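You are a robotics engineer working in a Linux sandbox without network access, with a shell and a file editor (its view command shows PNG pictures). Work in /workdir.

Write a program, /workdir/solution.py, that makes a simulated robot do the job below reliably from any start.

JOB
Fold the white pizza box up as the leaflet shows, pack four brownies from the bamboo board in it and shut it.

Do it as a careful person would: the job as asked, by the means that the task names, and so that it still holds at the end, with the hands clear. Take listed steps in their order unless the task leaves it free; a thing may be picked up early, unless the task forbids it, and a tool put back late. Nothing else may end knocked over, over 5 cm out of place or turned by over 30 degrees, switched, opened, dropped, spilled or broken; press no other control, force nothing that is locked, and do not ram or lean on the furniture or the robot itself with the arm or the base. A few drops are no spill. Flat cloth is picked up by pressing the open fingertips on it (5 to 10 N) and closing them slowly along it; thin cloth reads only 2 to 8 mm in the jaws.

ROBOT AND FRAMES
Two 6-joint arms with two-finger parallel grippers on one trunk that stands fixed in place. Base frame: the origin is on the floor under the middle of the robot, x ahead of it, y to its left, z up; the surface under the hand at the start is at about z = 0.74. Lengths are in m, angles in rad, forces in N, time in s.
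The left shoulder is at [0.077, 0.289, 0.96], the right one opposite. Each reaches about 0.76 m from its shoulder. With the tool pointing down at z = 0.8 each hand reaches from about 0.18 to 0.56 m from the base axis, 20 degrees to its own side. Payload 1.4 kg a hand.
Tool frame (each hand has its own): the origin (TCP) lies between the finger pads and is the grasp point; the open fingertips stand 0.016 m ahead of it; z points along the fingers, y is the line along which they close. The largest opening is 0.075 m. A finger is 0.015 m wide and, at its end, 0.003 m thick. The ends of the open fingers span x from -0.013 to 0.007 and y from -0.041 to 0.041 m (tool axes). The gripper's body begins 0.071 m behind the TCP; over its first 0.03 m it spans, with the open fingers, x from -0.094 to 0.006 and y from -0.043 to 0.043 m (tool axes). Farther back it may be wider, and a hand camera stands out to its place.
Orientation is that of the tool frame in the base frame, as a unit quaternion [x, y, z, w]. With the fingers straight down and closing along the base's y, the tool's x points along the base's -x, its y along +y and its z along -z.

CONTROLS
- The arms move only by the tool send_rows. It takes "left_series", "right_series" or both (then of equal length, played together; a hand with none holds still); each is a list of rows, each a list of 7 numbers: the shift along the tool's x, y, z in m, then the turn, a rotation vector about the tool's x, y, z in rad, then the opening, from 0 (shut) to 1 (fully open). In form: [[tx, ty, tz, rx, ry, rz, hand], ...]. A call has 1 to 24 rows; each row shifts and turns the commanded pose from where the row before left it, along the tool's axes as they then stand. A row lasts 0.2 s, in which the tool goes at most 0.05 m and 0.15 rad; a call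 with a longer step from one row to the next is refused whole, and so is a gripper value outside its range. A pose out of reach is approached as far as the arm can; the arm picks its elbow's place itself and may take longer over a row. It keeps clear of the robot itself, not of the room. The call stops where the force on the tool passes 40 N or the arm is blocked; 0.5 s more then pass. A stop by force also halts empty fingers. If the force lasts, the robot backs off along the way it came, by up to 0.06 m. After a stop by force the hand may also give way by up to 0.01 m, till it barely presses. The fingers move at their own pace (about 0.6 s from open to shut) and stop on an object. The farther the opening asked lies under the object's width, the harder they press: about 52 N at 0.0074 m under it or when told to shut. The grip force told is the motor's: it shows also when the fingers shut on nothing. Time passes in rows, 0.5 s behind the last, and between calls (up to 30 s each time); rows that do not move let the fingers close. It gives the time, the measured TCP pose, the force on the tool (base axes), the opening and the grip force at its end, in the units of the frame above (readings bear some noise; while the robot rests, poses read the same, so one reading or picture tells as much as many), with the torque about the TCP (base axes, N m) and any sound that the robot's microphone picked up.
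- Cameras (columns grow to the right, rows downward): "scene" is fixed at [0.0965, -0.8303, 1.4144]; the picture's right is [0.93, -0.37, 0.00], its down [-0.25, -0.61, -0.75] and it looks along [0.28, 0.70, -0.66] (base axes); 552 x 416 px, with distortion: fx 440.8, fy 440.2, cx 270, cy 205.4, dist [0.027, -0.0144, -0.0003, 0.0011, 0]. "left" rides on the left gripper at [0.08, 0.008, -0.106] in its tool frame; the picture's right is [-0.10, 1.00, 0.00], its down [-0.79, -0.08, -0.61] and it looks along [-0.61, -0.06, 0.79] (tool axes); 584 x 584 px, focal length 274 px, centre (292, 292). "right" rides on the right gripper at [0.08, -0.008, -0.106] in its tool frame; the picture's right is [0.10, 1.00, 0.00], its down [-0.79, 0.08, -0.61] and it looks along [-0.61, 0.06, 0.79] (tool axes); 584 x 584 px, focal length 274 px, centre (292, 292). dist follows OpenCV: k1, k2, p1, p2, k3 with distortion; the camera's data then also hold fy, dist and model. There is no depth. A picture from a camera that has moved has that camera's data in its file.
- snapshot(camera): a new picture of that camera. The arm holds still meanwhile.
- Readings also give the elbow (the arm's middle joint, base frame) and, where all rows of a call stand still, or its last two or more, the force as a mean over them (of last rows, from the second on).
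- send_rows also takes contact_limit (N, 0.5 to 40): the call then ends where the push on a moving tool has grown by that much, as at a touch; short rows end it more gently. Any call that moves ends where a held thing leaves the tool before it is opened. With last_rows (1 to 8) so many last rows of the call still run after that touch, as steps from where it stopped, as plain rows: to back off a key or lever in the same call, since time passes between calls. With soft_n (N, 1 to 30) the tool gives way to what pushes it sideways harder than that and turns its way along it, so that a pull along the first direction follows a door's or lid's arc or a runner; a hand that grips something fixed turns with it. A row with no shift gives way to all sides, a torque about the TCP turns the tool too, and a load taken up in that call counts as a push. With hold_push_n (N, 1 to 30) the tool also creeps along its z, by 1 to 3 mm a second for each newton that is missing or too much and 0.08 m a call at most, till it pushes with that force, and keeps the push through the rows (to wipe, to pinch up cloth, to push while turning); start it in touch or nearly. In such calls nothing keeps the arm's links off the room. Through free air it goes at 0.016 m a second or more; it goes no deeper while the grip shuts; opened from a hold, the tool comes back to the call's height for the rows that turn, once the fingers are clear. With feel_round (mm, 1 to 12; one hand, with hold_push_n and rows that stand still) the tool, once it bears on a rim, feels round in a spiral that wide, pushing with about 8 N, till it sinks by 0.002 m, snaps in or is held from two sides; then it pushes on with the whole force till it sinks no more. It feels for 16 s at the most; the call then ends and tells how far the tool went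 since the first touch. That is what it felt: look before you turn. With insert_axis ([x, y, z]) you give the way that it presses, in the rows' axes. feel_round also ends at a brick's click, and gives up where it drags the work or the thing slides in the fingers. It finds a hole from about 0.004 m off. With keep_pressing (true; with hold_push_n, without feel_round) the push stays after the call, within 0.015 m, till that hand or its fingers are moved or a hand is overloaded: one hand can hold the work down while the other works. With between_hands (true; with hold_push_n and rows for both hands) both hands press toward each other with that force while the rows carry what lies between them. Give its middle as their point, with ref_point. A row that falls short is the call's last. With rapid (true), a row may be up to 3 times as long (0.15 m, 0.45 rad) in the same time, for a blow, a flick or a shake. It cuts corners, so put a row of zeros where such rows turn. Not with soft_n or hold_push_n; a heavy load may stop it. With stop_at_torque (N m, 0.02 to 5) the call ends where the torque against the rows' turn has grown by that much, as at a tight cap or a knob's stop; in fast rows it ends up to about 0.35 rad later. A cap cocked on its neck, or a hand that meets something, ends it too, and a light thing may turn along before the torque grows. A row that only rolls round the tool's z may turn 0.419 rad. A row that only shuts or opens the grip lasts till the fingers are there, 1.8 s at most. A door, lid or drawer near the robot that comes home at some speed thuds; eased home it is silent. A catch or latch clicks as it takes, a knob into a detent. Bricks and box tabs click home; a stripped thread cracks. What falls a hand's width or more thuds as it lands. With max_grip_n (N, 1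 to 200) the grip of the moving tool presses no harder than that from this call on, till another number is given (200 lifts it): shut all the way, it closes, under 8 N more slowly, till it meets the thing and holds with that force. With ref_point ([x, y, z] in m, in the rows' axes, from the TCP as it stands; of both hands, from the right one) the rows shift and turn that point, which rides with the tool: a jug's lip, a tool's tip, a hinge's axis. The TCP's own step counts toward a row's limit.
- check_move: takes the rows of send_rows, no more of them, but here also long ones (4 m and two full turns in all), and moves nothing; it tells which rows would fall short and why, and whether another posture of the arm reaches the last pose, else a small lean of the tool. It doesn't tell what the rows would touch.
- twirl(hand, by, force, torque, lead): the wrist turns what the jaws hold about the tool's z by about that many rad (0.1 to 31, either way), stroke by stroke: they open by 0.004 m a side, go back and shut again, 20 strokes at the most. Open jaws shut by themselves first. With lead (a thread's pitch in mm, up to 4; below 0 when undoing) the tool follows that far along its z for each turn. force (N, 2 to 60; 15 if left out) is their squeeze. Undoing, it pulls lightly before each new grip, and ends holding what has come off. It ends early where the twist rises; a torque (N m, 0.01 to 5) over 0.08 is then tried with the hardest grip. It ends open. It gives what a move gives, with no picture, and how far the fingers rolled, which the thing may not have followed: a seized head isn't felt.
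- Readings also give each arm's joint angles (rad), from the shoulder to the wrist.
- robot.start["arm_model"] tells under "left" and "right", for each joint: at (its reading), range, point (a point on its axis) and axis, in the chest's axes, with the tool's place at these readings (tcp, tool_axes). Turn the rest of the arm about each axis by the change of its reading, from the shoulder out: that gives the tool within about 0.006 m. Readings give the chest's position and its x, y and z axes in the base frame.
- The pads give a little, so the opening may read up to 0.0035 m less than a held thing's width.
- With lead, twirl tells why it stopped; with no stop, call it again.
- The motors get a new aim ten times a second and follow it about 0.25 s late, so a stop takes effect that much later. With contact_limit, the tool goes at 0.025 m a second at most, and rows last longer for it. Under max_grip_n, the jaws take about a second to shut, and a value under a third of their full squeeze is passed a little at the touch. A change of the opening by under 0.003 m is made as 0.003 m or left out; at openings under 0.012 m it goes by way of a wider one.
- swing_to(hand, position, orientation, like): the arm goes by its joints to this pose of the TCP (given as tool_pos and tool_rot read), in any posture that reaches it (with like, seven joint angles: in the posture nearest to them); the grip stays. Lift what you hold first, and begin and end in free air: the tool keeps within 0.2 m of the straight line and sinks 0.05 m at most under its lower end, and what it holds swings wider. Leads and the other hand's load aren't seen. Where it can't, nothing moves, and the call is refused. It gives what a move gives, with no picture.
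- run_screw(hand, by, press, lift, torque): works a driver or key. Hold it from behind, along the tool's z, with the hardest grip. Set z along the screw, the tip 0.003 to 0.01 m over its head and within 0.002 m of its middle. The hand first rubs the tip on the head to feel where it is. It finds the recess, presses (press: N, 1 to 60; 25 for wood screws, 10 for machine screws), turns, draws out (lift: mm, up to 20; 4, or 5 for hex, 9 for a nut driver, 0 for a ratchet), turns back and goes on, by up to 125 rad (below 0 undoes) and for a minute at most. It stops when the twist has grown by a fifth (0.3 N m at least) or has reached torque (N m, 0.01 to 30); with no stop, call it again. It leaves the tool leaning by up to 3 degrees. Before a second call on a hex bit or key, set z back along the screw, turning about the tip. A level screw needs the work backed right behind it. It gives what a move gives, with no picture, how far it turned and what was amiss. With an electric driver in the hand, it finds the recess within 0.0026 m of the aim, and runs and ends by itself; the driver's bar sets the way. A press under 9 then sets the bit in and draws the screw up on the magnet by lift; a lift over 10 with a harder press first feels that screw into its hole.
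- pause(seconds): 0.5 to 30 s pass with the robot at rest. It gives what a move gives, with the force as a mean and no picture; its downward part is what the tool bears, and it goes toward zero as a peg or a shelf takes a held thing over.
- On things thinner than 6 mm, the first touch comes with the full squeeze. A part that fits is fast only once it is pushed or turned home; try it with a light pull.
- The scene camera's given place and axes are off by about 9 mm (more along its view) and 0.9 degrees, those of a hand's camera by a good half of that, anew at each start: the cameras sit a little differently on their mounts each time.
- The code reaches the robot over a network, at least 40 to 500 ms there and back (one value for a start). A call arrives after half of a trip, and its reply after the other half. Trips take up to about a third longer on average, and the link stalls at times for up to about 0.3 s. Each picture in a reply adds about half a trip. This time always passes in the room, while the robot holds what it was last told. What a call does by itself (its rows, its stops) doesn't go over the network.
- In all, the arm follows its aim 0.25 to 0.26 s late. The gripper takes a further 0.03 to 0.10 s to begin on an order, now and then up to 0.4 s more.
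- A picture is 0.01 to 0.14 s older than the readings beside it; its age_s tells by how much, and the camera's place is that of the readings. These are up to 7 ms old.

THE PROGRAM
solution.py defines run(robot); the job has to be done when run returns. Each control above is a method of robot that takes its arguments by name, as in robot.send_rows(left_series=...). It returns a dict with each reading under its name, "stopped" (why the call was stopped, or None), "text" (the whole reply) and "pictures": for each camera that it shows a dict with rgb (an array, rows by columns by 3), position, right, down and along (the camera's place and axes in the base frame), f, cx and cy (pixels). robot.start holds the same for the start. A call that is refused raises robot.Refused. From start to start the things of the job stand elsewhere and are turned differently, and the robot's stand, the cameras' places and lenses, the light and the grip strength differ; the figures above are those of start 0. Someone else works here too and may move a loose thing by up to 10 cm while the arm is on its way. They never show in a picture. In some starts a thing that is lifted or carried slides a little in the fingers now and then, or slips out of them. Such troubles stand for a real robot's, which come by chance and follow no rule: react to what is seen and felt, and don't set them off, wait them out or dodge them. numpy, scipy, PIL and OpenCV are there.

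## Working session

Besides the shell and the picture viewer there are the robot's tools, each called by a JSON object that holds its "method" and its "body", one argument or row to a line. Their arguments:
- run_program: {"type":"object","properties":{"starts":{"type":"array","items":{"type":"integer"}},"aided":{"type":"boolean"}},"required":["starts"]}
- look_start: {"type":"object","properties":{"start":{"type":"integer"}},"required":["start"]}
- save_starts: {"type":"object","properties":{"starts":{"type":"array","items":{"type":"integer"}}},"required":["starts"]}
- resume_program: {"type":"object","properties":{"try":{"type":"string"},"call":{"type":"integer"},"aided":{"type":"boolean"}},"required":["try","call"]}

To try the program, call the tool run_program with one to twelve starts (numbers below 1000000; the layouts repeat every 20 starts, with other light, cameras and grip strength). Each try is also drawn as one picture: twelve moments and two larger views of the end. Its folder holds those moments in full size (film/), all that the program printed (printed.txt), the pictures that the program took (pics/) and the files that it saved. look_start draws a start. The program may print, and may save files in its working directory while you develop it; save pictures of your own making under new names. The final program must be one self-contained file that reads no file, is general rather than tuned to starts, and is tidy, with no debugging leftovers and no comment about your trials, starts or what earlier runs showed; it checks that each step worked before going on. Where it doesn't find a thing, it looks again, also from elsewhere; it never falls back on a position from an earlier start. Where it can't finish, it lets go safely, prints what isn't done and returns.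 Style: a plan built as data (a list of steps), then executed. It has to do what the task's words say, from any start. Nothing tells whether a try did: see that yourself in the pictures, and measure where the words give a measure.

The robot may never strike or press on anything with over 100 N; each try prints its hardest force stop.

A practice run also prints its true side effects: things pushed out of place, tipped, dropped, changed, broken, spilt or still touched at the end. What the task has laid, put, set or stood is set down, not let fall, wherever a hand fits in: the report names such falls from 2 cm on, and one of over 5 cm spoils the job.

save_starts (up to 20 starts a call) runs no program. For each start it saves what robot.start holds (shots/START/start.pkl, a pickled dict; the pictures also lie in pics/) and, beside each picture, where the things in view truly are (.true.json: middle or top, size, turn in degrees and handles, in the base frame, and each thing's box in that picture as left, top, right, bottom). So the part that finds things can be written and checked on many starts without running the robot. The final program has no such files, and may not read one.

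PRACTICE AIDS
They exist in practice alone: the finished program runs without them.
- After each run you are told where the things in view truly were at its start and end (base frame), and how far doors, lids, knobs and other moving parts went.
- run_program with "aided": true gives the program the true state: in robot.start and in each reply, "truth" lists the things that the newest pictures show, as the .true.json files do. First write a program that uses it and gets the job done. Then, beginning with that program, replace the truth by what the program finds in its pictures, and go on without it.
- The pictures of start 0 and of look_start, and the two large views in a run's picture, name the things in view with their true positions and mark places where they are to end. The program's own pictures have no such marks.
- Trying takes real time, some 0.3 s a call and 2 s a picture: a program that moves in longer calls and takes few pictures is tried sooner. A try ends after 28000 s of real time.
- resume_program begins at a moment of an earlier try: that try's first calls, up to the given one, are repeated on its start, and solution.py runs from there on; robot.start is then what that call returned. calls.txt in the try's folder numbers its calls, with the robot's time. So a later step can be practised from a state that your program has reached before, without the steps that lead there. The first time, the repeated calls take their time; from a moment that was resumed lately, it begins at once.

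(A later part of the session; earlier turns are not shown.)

```bash
cd /workdir; cat p/30_blank.py p/40_vision.py
```

```text
# ---------------------------------------------------------------- the blank

CARD = 2.8


def _panels():
    """name: (parent, point on its crease, axis of its crease, outline, numbers of the outline's cut sides)."""
    panels = {
        'floor': (None, None, None, [(-86.5, -91.5), (86.5, -91.5), (86.5, 91.5), (-86.5, 91.5)], ()),
        'front': ('floor', (0, 91.5), (1, 0), [(-88.8, 91.5), (88.8, 91.5), (88.8, 139.7), (-88.8, 139.7)], (1, 3)),
        'rim': ('front', (0, 139.7), (1, 0), [(-84.6, 139.7), (84.6, 139.7), (84.6, 146.5), (-84.6, 146.5)], (1, 3)),
        'inner': ('rim', (0, 146.5), (1, 0), [(-84.6, 146.5), (84.6, 146.5), (81.2, 192.8), (-81.2, 192.8)], (1, 3)),
        'back': ('floor', (0, -91.5), (-1, 0), [(86.5, -91.5), (-86.5, -91.5), (-86.5, -140), (86.5, -140)], (1, 3)),
        'lid': ('back', (0, -140), (-1, 0), [(81.2, -140), (-81.2, -140), (-81.2, -313.4), (81.2, -313.4)], ()),
        'flap': ('lid', (0, -313.4), (-1, 0), [(77.7, -313.4), (-77.7, -313.4), (-66, -353.3), (66, -353.3)],
                 (1, 2, 3)),
    }
    halves = {
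        'wall': ('floor', (86.5, 0), (0, -1), [(86.5, 88.2), (86.5, -88.2), (135, -88.2), (135, 88.2)], (2,)),
        'front ear': ('wall', (0, 88.2), (1, 0),
                      [(90.5, 88.2), (133, 88.2), (133, 128.2), (123, 148.2), (90.5, 148.2)], (1, 2, 3, 4)),
        'back ear': ('wall', (0, -88.2), (-1, 0),
                     [(133, -88.2), (90.1, -88.2), (90.1, -144.2), (123, -144.2), (133, -124.2)], (1, 2, 3, 4)),
        'wing': ('lid', (81.2, 0), (0, -1),
                 [(81.2, -145.8), (81.2, -307.6), (122.4, -291.3), (122.4, -190), (109, -165.5), (100.5, -155.4),
                  (91.4, -148.8)], (1, 2, 3, 4, 5, 6)),
    }
    for side, sign in (('far', 1), ('near', -1)):
        for name, (parent, point, axis, outline, cut) in halves.items():
            parent = f'{side} {parent}' if parent in halves else parent
            panels[f'{side} {name}'] = (parent, (sign * point[0], point[1]), (axis[0], sign * axis[1]),
                                        [(sign * u, v) for u, v in outline], cut)
    return panels


PANELS = _panels()
NAMES = list(PANELS)
HINGES = NAMES[1:]
# The folds that the seated tabs hold fast.
LOCKED = {'front': 89.9, 'rim': 80.1, 'inner': 99.9, 'far wall': 88.9, 'near wall': 88.9,
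          'far front ear': 89.9, 'near front ear': 89.9}


def _handed(outline):
    """1 for an outline that runs anticlockwise, else -1."""
    (a, b), (c, d) = np.subtract(outline[1], outline[0]), np.subtract(outline[2], outline[1])
    return np.sign(a * d - b * c)


def _edge_samples():
    """Points along the cuts and creases of the flat blank: place, outward normal, panel number, crease or not."""
    lines = [('inner', (a, v), (b, v), 1, False)
             for a, b, v in ((81, 66, 192.8), (64, 32, 195.6), (31, -31, 192.8), (-32, -64, 195.6), (-66, -81, 192.8))]
    for a, b in ((29.7, 66), (-66, -29.7)):
        lines += [('floor', (b, 82.7), (a, 82.7), 1, False), ('floor', (a, 87), (b, 87), 1, False)]
    for name in HINGES:
        outline, cut = PANELS[name][3:]
        lines += [(name, outline[i], outline[(i + 1) % len(outline)], _handed(outline), i == 0) for i in (0, *cut)]
    samples = []
    for name, start, end, handed, crease in lines:
        length = np.linalg.norm(np.subtract(end, start))
        along = np.subtract(end, start) / length
        for distance in np.arange(2.5, length - 1, 3.0):
            samples.append((*(start + distance * along), *(handed * along[::-1] * (1, -1)), NAMES.index(name), crease))
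    samples = np.array(samples)
    return samples[:, :2], samples[:, 2:4], samples[:, 4].astype(int), samples[:, 5] > 0


EDGE_PLACE, EDGE_NORMAL, EDGE_PANEL, EDGE_IS_CREASE = _edge_samples()


def carried_by(hinge):
    """Which edge samples move with a hinge."""
    def hangs_on(name):
        return name is not None and (name == hinge or hangs_on(PANELS[name][0]))

    return np.array([hangs_on(name) for name in NAMES])[EDGE_PANEL]


def panel_poses(folds):
    """For each panel, the pose that takes it from the flat blank to its place at these fold angles."""
    poses = {'floor': np.eye(4)}
    for name in HINGES:
        parent, point, axis = PANELS[name][:3]
        turn, centre = rotation(vec(*axis, 0) * np.radians(folds[name])), vec(*point, CARD / 2)
        poses[name] = poses[parent] @ frame(turn, centre - turn @ centre)
    return poses


def crossings(poses, eye, points):
    """For each panel and point: how far beyond the point the ray from the eye crosses the panel (nan if not)."""
    beyond = np.full((len(NAMES), len(points)), np.nan)
    for row, name in zip(beyond, NAMES):
        flat = inverse(poses[name])
        origin = apply(flat, eye)
        rays = apply(flat, points) - origin
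        share = (CARD / 2 - origin[2]) / (rays[:, 2] + 1e-9)
        corners = np.array(PANELS[name][3])
        normals = (np.roll(corners, -1, 0) - corners)[:, ::-1] * (1, -1) * _handed(corners)
        outside = (origin[:2] + share[:, None] * rays[:, :2]) @ normals.T - (corners * normals).sum(1)
        hit = (outside < np.linalg.norm(normals, axis=1)).all(1) & (share > 0)
        row[hit] = ((share - 1) * np.linalg.norm(rays, axis=1))[hit]
    return beyond


class Outline:
    """The edge samples of the folded blank as they face an eye."""

    def __init__(self, folds, eye):
        self.poses = panel_poses(folds)
        poses = np.array([self.poses[name] for name in NAMES])[EDGE_PANEL]
        face = poses[:, :3, 2]
        self.outward = np.einsum('nij,nj->ni', poses[:, :3, :2], EDGE_NORMAL)
        self.along = np.cross(face, self.outward)
        middle = np.einsum('nij,nj->ni', poses[:, :3, :2], EDGE_PLACE) + poses[:, :3, 3] + face * CARD / 2
        facing = ((eye - middle) * face).sum(1) / np.linalg.norm(eye - middle, axis=1)
        fold = np.array([folds.get(name, 0) for name in NAMES])[EDGE_PANEL]
        ridge = self.outward * sin(fold / 2)[:, None] - face * cos(fold / 2)[:, None]
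        self.points = middle + CARD / 2 * np.where(EDGE_IS_CREASE[:, None], ridge, face * np.sign(facing)[:, None])
        beyond = crossings(self.poses, eye, self.points)
        beyond[EDGE_PANEL, np.arange(len(fold))] = np.nan
        hidden = (beyond < np.where(EDGE_IS_CREASE, -6, -1)).any(0)
        self.shown = ~hidden & np.where(EDGE_IS_CREASE, (fold > 45) & (facing < -0.12), np.abs(facing) > 0.12)
        self.white = ~EDGE_IS_CREASE & (facing > 0) & (face[:, 2] > 0.7)     # surely brighter than what lies outside
        self.weight = np.where(EDGE_IS_CREASE, 0.3, np.where(self.white, 1.0, 0.5))


# ---------------------------------------------------------------- seeing

BEARINGS = 16
APEX = vec(6.5, 0, 13)                                        # the fingertips' top as the hand camera sees it
POSE_NOISE = np.diag(np.r_[[0.8] * 3, [0.003] * 3] ** 2)      # what the arm model leaves unexplained


def sample(image, pixels):
    pixels = pixels.astype(np.float32)
    return cv2.remap(image, pixels[..., 0], pixels[..., 1], cv2.INTER_LINEAR, borderMode=cv2.BORDER_REPLICATE)


def camera_pose(picture):
    axes = np.array([picture['right'], picture['down'], picture['along']]).T
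    return frame(squared_up(axes), np.array(picture['position']) * 1000)


def fingertip_pixel(picture, guess):
    """The topmost point of the dark finger near this pixel, or None."""
    left, top = (guess - 36).astype(int)
    patch = cv2.GaussianBlur(picture['rgb'][top:top + 92, left:left + 72, 0].astype(np.float32), (0, 0), 0.6)
    patch = cv2.resize(patch, None, fx=4, fy=4, interpolation=cv2.INTER_CUBIC)
    dark, light = np.percentile(patch, (3, 70))
    finger = cv2.morphologyEx((patch < dark + 0.36 * (light - dark)).astype(np.uint8), cv2.MORPH_OPEN,
                              cv2.getStructuringElement(cv2.MORPH_ELLIPSE, (13, 13)))
    labels = cv2.connectedComponents(finger)[1]
    if not labels[-1].any():
        return None
    rows, columns = np.nonzero(labels == np.bincount(labels[-1][labels[-1] > 0]).argmax())
    if rows.min() < 2:
        return None
    return vec(columns[rows < rows.min() + 6].mean() + 0.5, rows.min()) / 4 + (left, top)


def mount_shift(picture, mount, width):
    """How far the camera sits from its given mount, judged by where the open fingertips show; None if unclear."""
    tips = np.array([APEX + (0, side * (width / 2 + 1.4), 0) for side in (-1, 1)])
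    centre, rays = vec(picture['cx'], picture['cy']), []
    for tip in apply(inverse(mount), tips):
        pixel = fingertip_pixel(picture, picture['f'] * tip[:2] / tip[2] + centre)
        if pixel is None:
            return None
        rays.append(mount[:3, :3] @ np.r_[(pixel - centre) / picture['f'], 1])
    lengths, misfit = np.linalg.lstsq(np.c_[-rays[0], rays[1]], tips[1] - tips[0], rcond=None)[:2]
    shift = (tips - lengths[:, None] * rays).mean(0) - mount[:3, 3]
    return shift if misfit.sum() < 9 and np.abs(shift).max() < 20 else None


class View:
    """A hand camera's picture, with the robot masked out. Spheres are given in the camera's frame."""

    def __init__(self, picture, spheres):
        self.rgb = cv2.GaussianBlur(picture['rgb'].astype(np.float32), (0, 0), 0.7)
        self.focal, self.centre = picture['f'], vec(picture['cx'], picture['cy']) - 0.5
        self.shade = np.log(self.rgb[..., 2] + 12)
        self.size = np.array(self.shade.shape[::-1])
        rays = self.rays(np.stack(np.meshgrid(*[np.arange(1.5, n, 4) for n in self.size]), -1))
        spheres = spheres[np.linalg.norm(spheres[:, :3], axis=1) > spheres[:, 3] + 5]
        covered = (rays @ spheres[:, :3].T > np.sqrt((spheres[:, :3] ** 2).sum(1) - spheres[:, 3] ** 2)).any(-1)
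        covered = cv2.resize(cv2.dilate(covered.astype(np.uint8), np.ones((3, 3))), tuple(self.size.tolist()))
        self.clear = np.pad(1 - covered[4:-4, 4:-4], 4).astype(np.float32)
        self.contrast, self.maps = None, {}

    def rays(self, pixels):
        rays = np.concatenate([(pixels - self.centre) / self.focal, np.ones_like(pixels[..., :1])], -1)
        return rays / np.linalg.norm(rays, axis=-1, keepdims=True)

    def pixels(self, points):
        """Where points of the camera's frame show; those behind it fall far outside."""
        depth = points[..., 2:]
        return np.where(depth > 20, self.focal * points[..., :2] / np.maximum(depth, 20) + self.centre, -1e4)

    def project(self, outline, cameras, chosen):
        """For each camera pose and chosen sample: pixel, outward unit normal, and weight (0 where not in sight)."""
        axes, eyes = cameras[:, :3, :3], cameras[:, None, :3, 3]
        points = outline.points[chosen] - eyes
        pixels = self.pixels(points @ axes)
        along = self.pixels((points + outline.along[chosen]) @ axes) - pixels
        outward = self.pixels((points + outline.outward[chosen]) @ axes) - pixels
        scale = np.linalg.norm(along, axis=-1) + 1e-9
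        normals = along[..., ::-1] * (1, -1) / scale[..., None]
        normals *= np.sign((normals * outward).sum(-1))[..., None]
        return pixels, normals, outline.weight[chosen] * np.minimum(scale, 1) * (sample(self.clear, pixels) > 0.9)

    def edge_maps(self, slack):
        """For each bearing: evidence (-1 to 1) of a step to darker within `slack` pixels, then of any step."""
        if self.contrast is None:
            x, y = np.meshgrid(*[np.arange(-7, 8)] * 2)
            steps = []
            for bearing in np.arange(BEARINGS // 2) * 360 / BEARINGS:
                across, along = x * cos(bearing) + y * sin(bearing), y * cos(bearing) - x * sin(bearing)
                kernel = -across * np.exp(-across ** 2 / 2.5 - along ** 2 / 24)
                steps.append(cv2.filter2D(self.shade, -1, 2 * kernel / np.abs(kernel).sum()) * self.clear)
            self.contrast = [np.clip((step - 0.06) / 0.16, 0, 1) for step in steps + [-step for step in steps]]
        if slack not in self.maps:
            disc = cv2.getStructuringElement(cv2.MORPH_ELLIPSE, (2 * slack + 1, 2 * slack + 1))
            darker = [cv2.dilate(step, disc) for step in self.contrast]
            either = [np.maximum(darker[i], 0.8 * darker[i - BEARINGS // 2]) for i in range(BEARINGS)]
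            self.maps[slack] = np.array([cv2.blur(near, (slack, slack)) - 0.3 - 0.6 * cv2.blur(near, (81, 81))
                                         for near in darker + either])
        return self.maps[slack]

    def score(self, outline, cameras, chosen, slack):
        """How well the chosen samples lie on edges of the picture, for each camera pose."""
        pixels, normals, weight = self.project(outline, cameras, chosen)
        bearing = np.rint(np.arctan2(normals[..., 1], normals[..., 0]) * BEARINGS / (2 * np.pi)).astype(int) % BEARINGS
        pixels = np.clip(np.rint(pixels), 0, self.size - 1).astype(int)
        evidence = self.edge_maps(slack)[bearing + BEARINGS * ~outline.white[chosen], pixels[..., 1], pixels[..., 0]]
        return (weight * evidence).sum(-1)

    def nearest_edges(self, pixels, normals, white, reach):
        """Distance along each normal to the likeliest edge, and whether there is one."""
        places = np.arange(-reach - 1, reach + 1.01, 0.5)
        line = pixels[:, None] + places[:, None] * normals[:, None]
        aside = (normals[:, ::-1] * (1, -1))[:, None]
        profile = np.mean([sample(self.shade, line + shift * aside) for shift in (-3, -1.5, 0, 1.5, 3)], 0)
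        step, places = (profile[:, :-4] - profile[:, 4:]) * (sample(self.clear, line[:, 2:-2]) > 0.9), places[2:-2]
        step = np.where(white[:, None], step, np.maximum(step, -0.6 * step))
        best = (np.minimum(step, 0.35 + 0.1 * step) * np.exp(-0.6 * (places / reach) ** 2)).argmax(1)
        inside = (best > 0) & (best < len(places) - 1)
        best, rows = np.clip(best, 1, len(places) - 2), np.arange(len(pixels))
        before, peak, after = step[rows, best - 1], step[rows, best], step[rows, best + 1]
        refined = np.clip(0.5 * (after - before) / np.maximum(2 * peak - before - after, 1e-3), -1, 1)
        return places[best] + 0.5 * refined, inside & (peak > 0.07)


class Match:
    """The camera pose and loose folds that lay the outline on a view's edges, refined from a first guess."""

    def __init__(self, view, camera, folds, expected, covariance):
        self.camera, self.folds, self.prior = camera, dict(folds), covariance
        loose = [name for name in HINGES if folds[name] > 2 and folds[name] != LOCKED.get(name)]
        self.found = self.sought = 0.0
        stiffness = np.diag(np.r_[np.zeros(6), [np.radians(8) ** -2] * len(loose)])
        stiffness[:6, :6] = np.linalg.inv(covariance)
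        self.information = stiffness
        for reach in (10, 7, 5, 4, 3, 3):
            outline = Outline(self.folds, self.camera[:3, 3])
            pixels, normals, weight = (a[0] for a in view.project(outline, self.camera[None], slice(None)))
            used = np.flatnonzero(outline.shown & (weight > 0))
            if len(used) < 8:
                self.found = self.sought = 0.0
                return
            gaps, found = view.nearest_edges(pixels[used], normals[used], outline.white[used], reach)
            slopes = self.slopes(view, outline, used, normals[used], loose)
            drift = np.r_[step_between(expected, self.camera), np.radians([self.folds[n] - folds[n] for n in loose])]
            step = np.zeros(len(drift))
            for tolerance in np.maximum(reach / 3 * 0.75 ** np.arange(6), 0.9):
                misses = (gaps - slopes @ step) / tolerance
                trust = 0.25 * found * weight[used] / ((1 + misses ** 2) * tolerance) ** 2
                self.information = slopes.T @ (slopes * trust[:, None]) + stiffness
                step = np.linalg.solve(self.information, slopes.T @ (trust * gaps) - stiffness @ drift)
            self.camera = nudged(self.camera, step)
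            for name, change in zip(loose, np.degrees(step[6:])):
                self.folds[name] += change
        self.weights, self.hits = np.zeros((2, len(EDGE_PANEL)))
        self.weights[used] = weight[used]
        self.hits[used] = weight[used] * (found & (np.abs(gaps - slopes @ step) < 1.8))
        self.sought, self.found = self.weights.sum(), self.hits.sum()
        self.surprise = (drift + step)[:6] @ stiffness[:6, :6] @ (drift + step)[:6]

    def slopes(self, view, outline, used, normals, loose):
        """Pixels that each sample moves along its normal, per unit of camera motion and of each loose fold."""
        points, axes = outline.points[used], self.camera[:3, :3]
        rays = points - self.camera[:3, 3]
        local = rays @ axes
        depth = local[:, 2:]
        pull = np.c_[normals, -(normals * local[:, :2]).sum(1, keepdims=True) / depth] * view.focal / depth @ axes.T
        columns = [-pull, -np.cross(rays, pull)]
        for name in loose:
            pose, (point, axis) = outline.poses[name], PANELS[name][1:3]
            swing = np.cross(pose[:3, :2] @ axis, points - apply(pose, (*point, CARD / 2)))
            columns.append((carried_by(name)[used] * (swing * pull).sum(1))[:, None])
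        return np.hstack(columns)

    @property
    def merit(self):
        return 2 * self.found - self.sought - 0.5 * min(self.surprise, 30) if self.sought else -np.inf

    @property
    def good(self):
        return self.found > max(15, 0.6 * self.sought)


def span(name, low, high, stride=4):
    """Alternatives for one fold."""
    return [{name: angle} for angle in np.arange(low, high + 0.1, stride)]


def pairs(first, second):
    return [{**a, **b} for a in first for b in second]


def camera_grid(camera, reach, turn, stride):
    """Camera poses for a box shifted by up to `reach` mm and turned by up to `turn` degrees."""
    def steps(limit, size):
        return np.arange(-round(limit / size), round(limit / size) + 1) * size

    shifts = np.stack(np.meshgrid(steps(reach, stride), steps(reach, stride), [0]), -1).reshape(-1, 3)
    return [np.array([frame(turned[:3, :3], turned[:3, 3] + shift) for shift in shifts])
            for turned in (frame(rz(yaw), 0) @ camera for yaw in steps(turn, 2.5))]


def best_guesses(view, grid, alternatives, believed, count, wide=False):
    """The best distinct (camera pose, folds) among these; where the view tells nothing, the believed folds win."""
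    eye = grid[len(grid) // 2][:, :3, 3].mean(0)
    cameras, scores = np.concatenate(grid), []
    for folds in alternatives:
        outline = Outline(folds, eye)
        chosen = np.flatnonzero((outline.shown | wide & ~EDGE_IS_CREASE) & (np.arange(len(EDGE_PANEL)) % 3 == 0))
        scores.append(np.concatenate([view.score(outline, poses, chosen, 7 if wide else 5) for poses in grid]))
    angles, best = np.array([[folds[name] for name in HINGES] for folds in alternatives]), []
    scores = np.array(scores) - 0.01 * np.abs(angles - [believed[name] for name in HINGES]).sum(1, keepdims=True)
    while len(best) < count and np.isfinite(scores.max()):
        i, j = np.unravel_index(scores.argmax(), scores.shape)
        best.append((cameras[j], alternatives[i]))
        close = np.linalg.norm(cameras[:, :3, 3] - cameras[j, :3, 3], axis=1) < (25 if wide else 12)
        scores[np.ix_(np.abs(angles - angles[i]).max(1) < 10, close)] = -np.inf
    return best


def best_match(view, camera, covariance, folds, doubts):
    """The best match near a camera pose; each doubt lists alternatives for some folds."""
    spread = np.sqrt(np.diag(covariance))
    grid = camera_grid(camera, min(2.5 * spread[:2].max(), 30), min(2 * np.degrees(spread[5]), 10),
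                       np.clip(camera[2, 3] / 40, 4, 7))
    guesses = unchanged = best_guesses(view, grid, [folds], folds, 2)
    for doubt in doubts:
        guesses = best_guesses(view, grid, [{**guesses[0][1], **option} for option in doubt], folds, 3)
    guesses = [(camera, guesses[0][1]), *guesses, *([(camera, folds), unchanged[0]] if doubts else [])]
    return max((Match(view, *guess, camera, covariance) for guess in guesses), key=lambda match: match.merit)


class World:
    """What is believed: the box's place and the arms' errors (one Kalman filter), and the fold angles."""

    PART = {'left': slice(3, 20), 'right': slice(20, 37)}

    def __init__(self):
        self.state = np.r_[390, -190, 0, ERROR_MEAN, ERROR_MEAN]
        self.covariance = np.diag(np.r_[100, 100, 30, ERROR_SPREAD, ERROR_SPREAD] ** 2)
        self.folds = dict.fromkeys(HINGES, 0.0)

    @property
    def box(self):
        return on_table(*self.state[:3])

    def errors(self, side):
        return self.state[self.PART[side]]

    def set_mount(self, side, shift):
        places = np.r_[self.PART[side]][11:14]
        self.state[places], self.covariance[places, places] = shift, 0.4 ** 2

    def fix_arms(self):
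        self.covariance[3:], self.covariance[:, 3:] = 0, 0

    def unsettle(self, shift, turn):
        """Allows for the box having moved by about this much."""
        self.covariance[:3, :3] += np.diag(vec(shift, shift, turn) ** 2)

    def linearise(self, side, camera_at, state):
        """The camera's pose in the box frame in this state, its derivative and its covariance."""
        def camera(values):
            return inverse(on_table(*values[:3])) @ camera_at(values[self.PART[side]])

        pose, slopes = camera(state), np.zeros((6, len(state)))
        for i in np.r_[:3, self.PART[side]]:
            if self.covariance[i, i] > 0:
                slopes[:, i] = step_between(pose, camera(state + 1e-3 * (np.arange(len(state)) == i))) / 1e-3
        return pose, slopes, slopes @ self.covariance @ slopes.T + POSE_NOISE

    def absorb(self, side, camera_at, match):
        """Kalman update from a matched camera pose."""
        state = self.state
        for _ in range(4):
            pose, slopes, spread = self.linearise(side, camera_at, state)
            gain = self.covariance @ slopes.T @ np.linalg.inv(spread)
            state = self.state + gain @ (step_between(pose, match.camera) + slopes @ (state - self.state))
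        information = match.information.copy()
        information[:6, :6] += np.linalg.inv(spread) - np.linalg.inv(match.prior)
        self.covariance = self.covariance - gain @ (spread - np.linalg.inv(information)[:6, :6]) @ gain.T
        self.state, self.folds = state, match.folds

    def observe(self, side, camera_at, view, doubts=()):
        """Takes in a view, searching the whole table if need be. Gives the match, or None."""
        camera, _, spread = self.linearise(side, camera_at, self.state)
        match = best_match(view, camera, spread, self.folds, doubts)
        if not match.good or match.surprise > 40 or self.covariance[0, 0] > 50 ** 2:
            spread = spread + np.diag(vec(6, 6, 0, 0, 0, 0.03) ** 2)
            guesses = best_guesses(view, camera_grid(camera, 140, 35, 9), [self.folds], self.folds, 4, True)
            other = max((best_match(view, guess, spread, self.folds, doubts) for guess, _ in guesses),
                        key=lambda match: match.merit)
            if other.good and other.merit > match.merit + 5:
                match = other
                self.unsettle(100, 30)
        if not match.good:
            return None
        self.absorb(side, camera_at, match)
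        return match
```

```bash
cd /workdir; cat p/50_rig.py p/60_basics.py
```

```text
# ---------------------------------------------------------------- moving

TIP = vec(3, 0, 16)                # between the fingertips, in the tool frame
OPEN = 75.0


def pad(side, width, height=0):
    """A point on one finger's gripping face, `height` above its end."""
    return TIP + (0, side * width / 2, -height)


def quaternion_axes(quaternion):
    *axis, scalar = quaternion
    return rotation(np.array(axis) * 2 * np.arctan2(np.linalg.norm(axis), scalar) / (np.linalg.norm(axis) + 1e-12))


class Hand:
    """One arm: where its hand truly is, and the commands that bring it somewhere."""

    def __init__(self, rig, side, arm):
        self.rig, self.side, self.arm = rig, side, arm
        self.commanded, self.opening = self.read_pose, self.width
        self.stopped = False                # after a stop the commanded pose is known only roughly

    def read(self, name):
        return self.rig.reply[f'{self.side}_{name}']

    @property
    def read_pose(self):
        return frame(quaternion_axes(self.read('tool_rot')), np.array(self.read('tool_pos')) * 1000)

    @property
    def joints(self):
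        return self.arm.solve(self.read_pose, np.array(self.read('joint angles'))[JOINTS])[0]

    @property
    def width(self):
        return self.read('width') * 1000

    @property
    def force(self):
        """The force on the hand, in the box frame."""
        return self.rig.world.box[:3, :3].T @ self.read('ft_force')

    @property
    def load(self):
        """Force and torque on the hand in the base frame; a reading within its noise counts as none."""
        load = np.r_[self.read('ft_force'), np.array(self.read('torque')) * 1000]
        return load * np.clip(np.linalg.norm(load[:3]) / 3 - 1, 0, 1)

    @property
    def errors(self):
        return self.rig.world.errors(self.side)

    @property
    def pose(self):
        """The hand's true pose in the box frame."""
        return inverse(self.rig.world.box) @ self.arm.true_pose(self.joints, self.errors, self.load)

    def where(self, point=TIP):
        return apply(self.pose, point)

    def aim(self, axes, place, point=TIP, push=(0, 0, 0)):
        """The command that puts a point of the tool at a place, where it exerts the force `push`."""
        box = self.rig.world.box
        pose, force = box @ frame(axes, place - axes @ point), box[:3, :3] @ push
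        return self.arm.command(pose, self.errors, np.r_[force, np.cross(pose[:3, :3] @ point, force)])

    def rows(self, aims, opening=None, stride=30, turn=7.5):
        """Pose and opening for each row of the straight ways through these aims."""
        rows, start = [], self.commanded
        for aim, width in zip(aims, np.broadcast_to(self.opening if opening is None else opening, len(aims))):
            step = step_between(start, aim)
            count = int(np.ceil(max(np.linalg.norm(step[:3]) / stride, np.degrees(np.linalg.norm(step[3:])) / turn, 1)))
            rows += [(nudged(start, step * (i + 1) / count), float(width)) for i in range(count)]
            start = aim
        return rows

    def series(self, rows, count):
        """So many rows in the robot's own form; they count as commanded from now on."""
        series = []
        for pose, width in (rows + (rows[-1:] or [(self.commanded, self.opening)]) * count)[:count]:
            step = inverse(self.commanded) @ pose
            series.append(np.r_[step[:3, 3] / 1000, rotvec(step[:3, :3]), np.clip(width / OPEN, 0, 1)].tolist())
            self.commanded, self.opening = pose, width
        return series

    def go(self, *aims, opening=None, stride=30, turn=7.5, **options):
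        self.rig.send({self: self.rows(aims, opening, stride, turn)}, **options)

    def grip(self, opening, force=200):
        self.go(self.commanded, opening=opening, max_grip_n=force)

    def shift(self, offset, **options):
        self.go(nudged(self.commanded, np.r_[self.rig.world.box[:3, :3] @ offset, 0, 0, 0]), **options)

    def swing(self, start, aim):
        """Poses along the straight line in joint space."""
        first, (last, margin) = self.arm.solve(start)[0], self.arm.solve(aim)
        if margin < 0:
            raise Setback(f'a pose is out of reach of the {self.side} hand')
        poses = [start]
        for joints in between(first, last, 100):
            pose = self.arm.forward(joints)[0]
            step = step_between(poses[-1], pose)
            if np.linalg.norm(step[:3]) > 38 or np.linalg.norm(step[3:]) > 0.115:
                poses.append(pose)
        return poses[1:] + [aim]

    def travel(self, *aims, opening=None, **options):
        """Moves through free air."""
        lag = step_between(self.commanded, self.read_pose)
        if self.stopped or np.linalg.norm(lag[:3]) > 8 or np.linalg.norm(lag[3:]) > 0.035:
            self.commanded, self.stopped = self.read_pose, False
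            self.rig.reply = self.rig.robot.swing_to(hand=self.side, position=self.read('tool_pos'),
                                                     orientation=self.read('tool_rot'), like=self.read('joint angles'))
        poses = [self.commanded]
        for aim in aims:
            poses += self.swing(poses[-1], aim)
        self.go(*poses[1:], opening=opening, stride=49, turn=8.5, **options)

    def settle(self, axes, place, point=TIP, tolerance=1.2, **options):
        """Goes to a place in free air and works off what the joints' friction leaves over."""
        bias = np.zeros(3)
        for _ in range(3):
            self.go(self.aim(axes, place + bias, point), **options)
            miss = place - self.where(point)
            if np.abs(miss).max() < tolerance:
                break
            bias += np.clip(0.8 * miss, -4, 4)

    def snap(self):
        """A picture, the camera's pose as a function of the arm's errors, and the spheres that fill both arms."""
        picture = self.rig.robot.snapshot(camera=self.side)['pictures'][self.side]
        joints, load = self.joints, self.load
        mount = inverse(self.read_pose) @ camera_pose(picture)

        def camera_at(errors):
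            return self.arm.true_pose(joints, errors, load) @ nudged(frame(np.eye(3), APEX), errors[11:]) @ frame(
                np.eye(3), -APEX) @ mount

        return picture, mount, camera_at, [(hand, hand.joints, hand.load, hand.width) for hand in self.rig.hands]

    def view(self, picture, camera_at, postures):
        spheres = np.vstack([hand.arm.spheres(joints, hand.arm.true_pose(joints, hand.errors, load), width)
                             for hand, joints, load, width in postures])
        spheres[:, :3] = apply(inverse(camera_at(self.errors)), spheres[:, :3])
        return View(picture, spheres)

    def look(self, *doubts, moved=8):
        """Updates the box's place, which may have changed by `moved`, and its folds; tells whether it was seen."""
        picture, _, camera_at, postures = self.snap()
        self.rig.world.unsettle(moved, moved / 4)
        return self.rig.world.observe(self.side, camera_at, self.view(picture, camera_at, postures), doubts)

    def sight(self):
        """A view and its camera's pose in the box frame."""
        picture, _, camera_at, postures = self.snap()
        return self.view(picture, camera_at, postures), inverse(self.rig.world.box) @ camera_at(self.errors)


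class Rig:
    """The robot with its two hands, and what it believes about the world."""

    def __init__(self, robot):
        self.robot, self.reply, self.world = robot, robot.start, World()
        chest = frame(squared_up(np.array(self.reply['chest axes']).T), np.array(self.reply['chest position']) * 1000)
        self.hands = [Hand(self, side, Arm(self.reply['arm_model'][side], chest)) for side in ('left', 'right')]
        self.left, self.right = self.hands
        self.clicked = False
        self.carrying = 0.0                 # the width at which the left hand holds a brownie

    @property
    def folds(self):
        return self.world.folds

    def pause(self, seconds):
        self.reply = self.robot.pause(seconds=seconds)

    def check_load(self):
        if self.carrying and self.left.width < self.carrying - 8:
            raise Setback('the brownie has slipped from the fingers')

    def send(self, rows, **options):
        """Plays rows for one hand or both. Card that slips from a hand does not end the way, a brownie does."""
        while any(rows.values()):
            count = min(max(map(len, rows.values())), 24)
            resting = {hand: hand.read_pose for hand in self.hands if hand not in rows}
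            self.reply = self.robot.send_rows(**options, **{f'{hand.side}_series': hand.series(way, count)
                                                            for hand, way in rows.items()})
            text = self.reply['text']
            self.clicked |= 'click' in text
            if not self.reply['stopped'] and 'out of reach' not in text:
                rows = {hand: way[count:] for hand, way in rows.items()}
                self.check_load()
                continue
            wanted = {hand: rows.get(hand) or [(hand.commanded, hand.opening)] for hand in self.hands}
            for hand in self.hands:
                hand.commanded, hand.stopped = resting.get(hand, hand.read_pose), True
            if 'left the tool' not in text:
                raise Setback(self.reply['stopped'] or 'a pose was out of reach')
            if self.carrying:
                self.pause(1)
                self.check_load()
            done = int(re.search(r'row (\d+)', text)[1]) - 1
            rest = {hand: way[min(done, len(way) - 1):] for hand, way in wanted.items()}
            rows = {hand: hand.rows([way[0][0]], way[0][1], 12, 4) + way[1:] for hand, way in rest.items()}

    def place(self, panel, point, out=0, folds={}):
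        """Where a point of the flat blank is, `out` off its panel's outer face, with some folds set otherwise."""
        return apply(panel_poses({**self.folds, **folds})[panel], (*point, -out))

    def normal(self, panel, folds={}):
        """The direction in which a panel's inner face looks."""
        return panel_poses({**self.folds, **folds})[panel][:3, 2]


# ---------------------------------------------------------------- getting ready, holding and shifting the blank

PARKED = {'left': frame(att(-10), (300, 170, 950)), 'right': frame(att(10), (300, -360, 970))}
# Attitudes and base-frame places from which each hand views the flat blank to learn its arm's errors.
SURVEY = {
    'right': [((-90, 30, 50), (360, -200, 850)), ((-105, 90, 30), (390, -300, 835)), ((-75, -90, 30), (450, -210, 850)),
              ((90, 30, 50), (380, -260, 850)), ((75, 45, 50), (480, -390, 850)), ((105, -135, 30), (320, -150, 835)),
              ((30, 150, 0), (420, -340, 825))],
    'left': [((-105, 15, 50), (420, -50, 850)), ((-105, -90, 50), (400, -60, 850)), ((-90, -120, 40), (350, -170, 840)),
             ((0, -15, 20), (370, -100, 840)), ((30, -15, 50), (380, -140, 850)), ((75, -105, 50), (440, -70, 850)),
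             ((45, -135, 40), (380, -70, 835))],
}


def park(rig, *sides):
    for side in sides:
        getattr(rig, side).travel(PARKED[side])


def survey(rig):
    """Finds the blank and calibrates both arms on it."""
    rig.world = World()
    shots = {hand: [hand.snap()] for hand in rig.hands}
    park(rig, 'left')
    for hand in (rig.right, rig.left):
        for angles, place in SURVEY[hand.side]:
            hand.travel(frame(att(*angles), place), opening=OPEN)
            shots[hand].append(hand.snap())
        park(rig, hand.side)
        shifts = [mount_shift(picture, mount, hand.width) for picture, mount, _, _ in shots[hand]]
        shifts = [shift for shift in shifts if shift is not None]
        if len(shifts) >= 3:
            rig.world.set_mount(hand.side, np.median(shifts, 0))
    for hand in (rig.right, rig.left):
        seen = [rig.world.observe(hand.side, camera_at, hand.view(picture, camera_at, postures))
                for picture, _, camera_at, postures in shots[hand]]
        if sum(match is not None for match in seen) < 5:
            raise Setback('the flat blank was not seen well enough')
    rig.world.fix_arms()


class Bearing:
    """Keeps a point of the hand, which sticks where it touches, bearing with a set force while the hand turns."""

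    def __init__(self, hand):
        self.hand, self.extra, self.twist = hand, np.zeros(3), np.zeros(3)

    def aim(self, axes, place, point, push):
        return self.hand.aim(rotation(self.twist) @ axes, place, point, push + self.extra)

    def go(self, stances, push, lead_in=(), **options):
        """Each stance is (attitude, place, tool point); errors of force and attitude correct the next move."""
        hand = self.hand
        hand.go(*lead_in, *[self.aim(*stance, push) for stance in stances], **{'stride': 5, 'turn': 3, **options})
        self.extra = np.clip(self.extra + (0.4, 0.4, 0.6) * (push + hand.force), (-6, -6, -18), (6, 6, 18))
        self.twist = np.clip(self.twist + 0.5 * rotvec(stances[-1][0] @ hand.pose[:3, :3].T), -0.05, 0.05)

    def land(self, stance, force):
        """Comes down from just above the card and builds up the force."""
        axes, place, point = stance
        self.hand.settle(axes, place + 3 * UP, point, tolerance=1.6)
        self.go([stance], -0.45 * force * UP, [self.hand.aim(axes, place - UP, point)] * 2, stride=3)
        for _ in range(3):
            self.go([stance], -force * UP)
            if abs(self.hand.force[2] - force) < 3.5:
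                return
        if self.hand.force[2] < 0.6 * force:
            raise Setback('the fingers did not come to bear on the card')


def ease_off(hand, distance, point=TIP, **options):
    """Takes the load off a point of the hand, then draws the hand back along its fingers."""
    axes, place = hand.pose[:3, :3], hand.where(point)
    hand.go(hand.aim(axes, place, point), hand.aim(axes, place + 5 * UP, point), stride=5)
    hand.go(hand.aim(axes, place + 5 * UP - distance * axes[:, 2], point), **options)


def must_look(hand, *doubts, **options):
    match = hand.look(*doubts, **options)
    if not match:
        raise Setback('the box was not where it was looked for')
    return match


def hover(hand, axes, place, *doubts, point=TIP, opening=None, moved=8):
    """Goes to a place over the box and looks; follows the box if that has moved."""
    for _ in range(3):
        hand.travel(hand.aim(axes, place, point), opening=opening, max_grip_n=200)
        match = must_look(hand, *doubts, moved=moved)
        if np.linalg.norm((hand.where(point) - place)[:2]) < 25:
            return match
    raise Setback('the box does not stay in its place')


# Hand, attitude and place on the floor panel for holding the box down, each clear of work at another corner.
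PINS = {'front': ('left', att(-15, -90, 32), (0, 42)), 'near': ('left', att(-92, -42, 41), (-20, 0)),
        'back': ('right', att(-8, 62, 25), (-3, -50)), 'middle': ('right', att(-42, 70, 33), (2, -27))}


@contextmanager
def pinned(rig, name, force=24):
    """Holds the floor panel down with one hand meanwhile."""
    side, axes, spot = PINS[name]
    hand, place = getattr(rig, side), vec(*spot, CARD + 2)
    hover(hand, axes, place + 30 * UP - 50 * axes[:, 2], opening=0)
    Bearing(hand).land((axes, place, TIP), force)
    yield
    ease_off(hand, 0)
    hand.shift(35 * UP - 50 * hand.pose[:3, 2])
    park(rig, side)


def follow(hand, held):
    """Takes the box to have moved with the hand since this had the pose `held`."""
    world = hand.rig.world
    box = world.box @ hand.pose @ inverse(held)
    world.state[:3] = *apply(box, held[:3, 3])[:2], np.degrees(rotvec(box[:3, :3])[2])
    world.state[:2] -= (world.box[:3, :3] @ held[:3, 3])[:2]


def offset_from(rig, place):
    return np.abs(rig.world.state[:2] - place).max()


def slide(rig, place, tolerance, force=14):
    """Slides the box toward a place of the table by two fingertips that press on its floor."""
    hand, axes, spot = rig.right, att(0), vec(0, -15, CARD)
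    for _ in range(5):
        if offset_from(rig, place) < tolerance:
            return
        hover(hand, axes, spot + 75 * UP, opening=OPEN)
        bearing = Bearing(hand)
        bearing.land((axes, spot, TIP), force)
        held, way = hand.pose, apply(inverse(rig.world.box), (*place, TABLE))
        press, lead = force - bearing.extra[2], np.zeros(3)
        for goal in between(spot, spot + way, int(np.linalg.norm(way) / 25) + 2):
            hand.go(hand.aim(rotation(bearing.twist) @ axes, goal + lead, TIP,
                             0.4 * force * way / np.linalg.norm(way) - press * UP), stride=8)
            lead = np.clip(lead + 0.6 * (goal - hand.where()) * (1, 1, 0), -20, 20)
            press -= 0.6 * (hand.force[2] - force)
        follow(hand, held)
        ease_off(hand, 70)
        must_look(hand)
    raise Setback('the box could not be slid to its place')


def drag(hand, place):
    """Brings the box, which the hand grips by a wall, to a place of the table and turns it square."""
    held = hand.pose
    hand.rig.world.state[:3] = *place, 0
    hand.go(hand.aim(held[:3, :3], held[:3, 3], np.zeros(3)), stride=10, turn=2.5)
    follow(hand, held)


def near_wall_grip(hand, width, inset, height=0, force=0):
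    axes = att(-90, -90, 20)
    return hand.aim(axes, vec(inset - 86.5, 25, CARD + height), pad(np.sign(axes[0, 1]), width), -force * UP)


def hold_near_wall(rig, place):
    """The left hand stands the near wall up and sets the box in a place by it."""
    hand, axes = rig.left, att(-90, -90, 20)
    park(rig, 'right')
    hover(hand, axes, vec(-81.5, 25, 85), point=pad(np.sign(axes[0, 1]), 50), opening=50)
    hand.go(near_wall_grip(hand, 50, 5, 45), near_wall_grip(hand, 50, 5, 3), stride=15)
    way = ((42, 5), (34, 4), (26, 4), (18, 3), (10, 2), (3, 1.4))
    hand.go(*[near_wall_grip(hand, width, inset, 2) for width, inset in way], opening=[42, 34, 26, 18, 10, 0],
            max_grip_n=20)
    hand.grip(0, 20)
    drag(hand, place)


def release_near_wall(hand, width):
    hand.go(near_wall_grip(hand, 3, 1.4, 3), near_wall_grip(hand, width, 10, 4), opening=[0, width], max_grip_n=200)
    hand.go(near_wall_grip(hand, width, 10, 85), stride=20)


ROLLING = att(0, 0, 22)


def front_grip(hand, tilt=0, height=0, force=0):
    """Astride the front wall, with the box tipped forward about its front edge by `tilt`."""
    edge, tipped = vec(0, 92.9, 0), rx(-tilt)
    return hand.aim(tipped @ ROLLING, edge + tipped @ (vec(-30, 88.1, 15 + height) - edge), TIP, -force * UP)


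def hold_front(rig, place):
    """The left hand takes the box by its finished front wall and sets it in a place."""
    hand = rig.left
    park(rig, 'right')
    hover(hand, ROLLING, vec(-30, 88.1, 90), opening=34)
    hand.go(front_grip(hand, 0, 50), front_grip(hand), stride=15)
    hand.grip(0, 15)
    if not 5 < hand.width < 16:
        raise Setback('the front wall is not between the fingers')
    drag(hand, place)


def release_front(hand):
    hand.grip(28)
    hand.go(front_grip(hand, 0, 75), stride=20)


def centre(rig, place, tolerance=13):
    """Sets the box, whose near wall is up, square in a place of the table unless it stands there."""
    if rig.folds['back'] < 10:
        slide(rig, place, 65)
    if offset_from(rig, place) < tolerance and abs(rig.world.state[2]) < 0.4 * tolerance:
        return
    if rig.folds['front'] > 80:
        hold_front(rig, place)
        release_front(rig.left)
    else:
        hold_near_wall(rig, place)
        release_near_wall(rig.left, 50)
    must_look(rig.left)
    park(rig, 'left')
```

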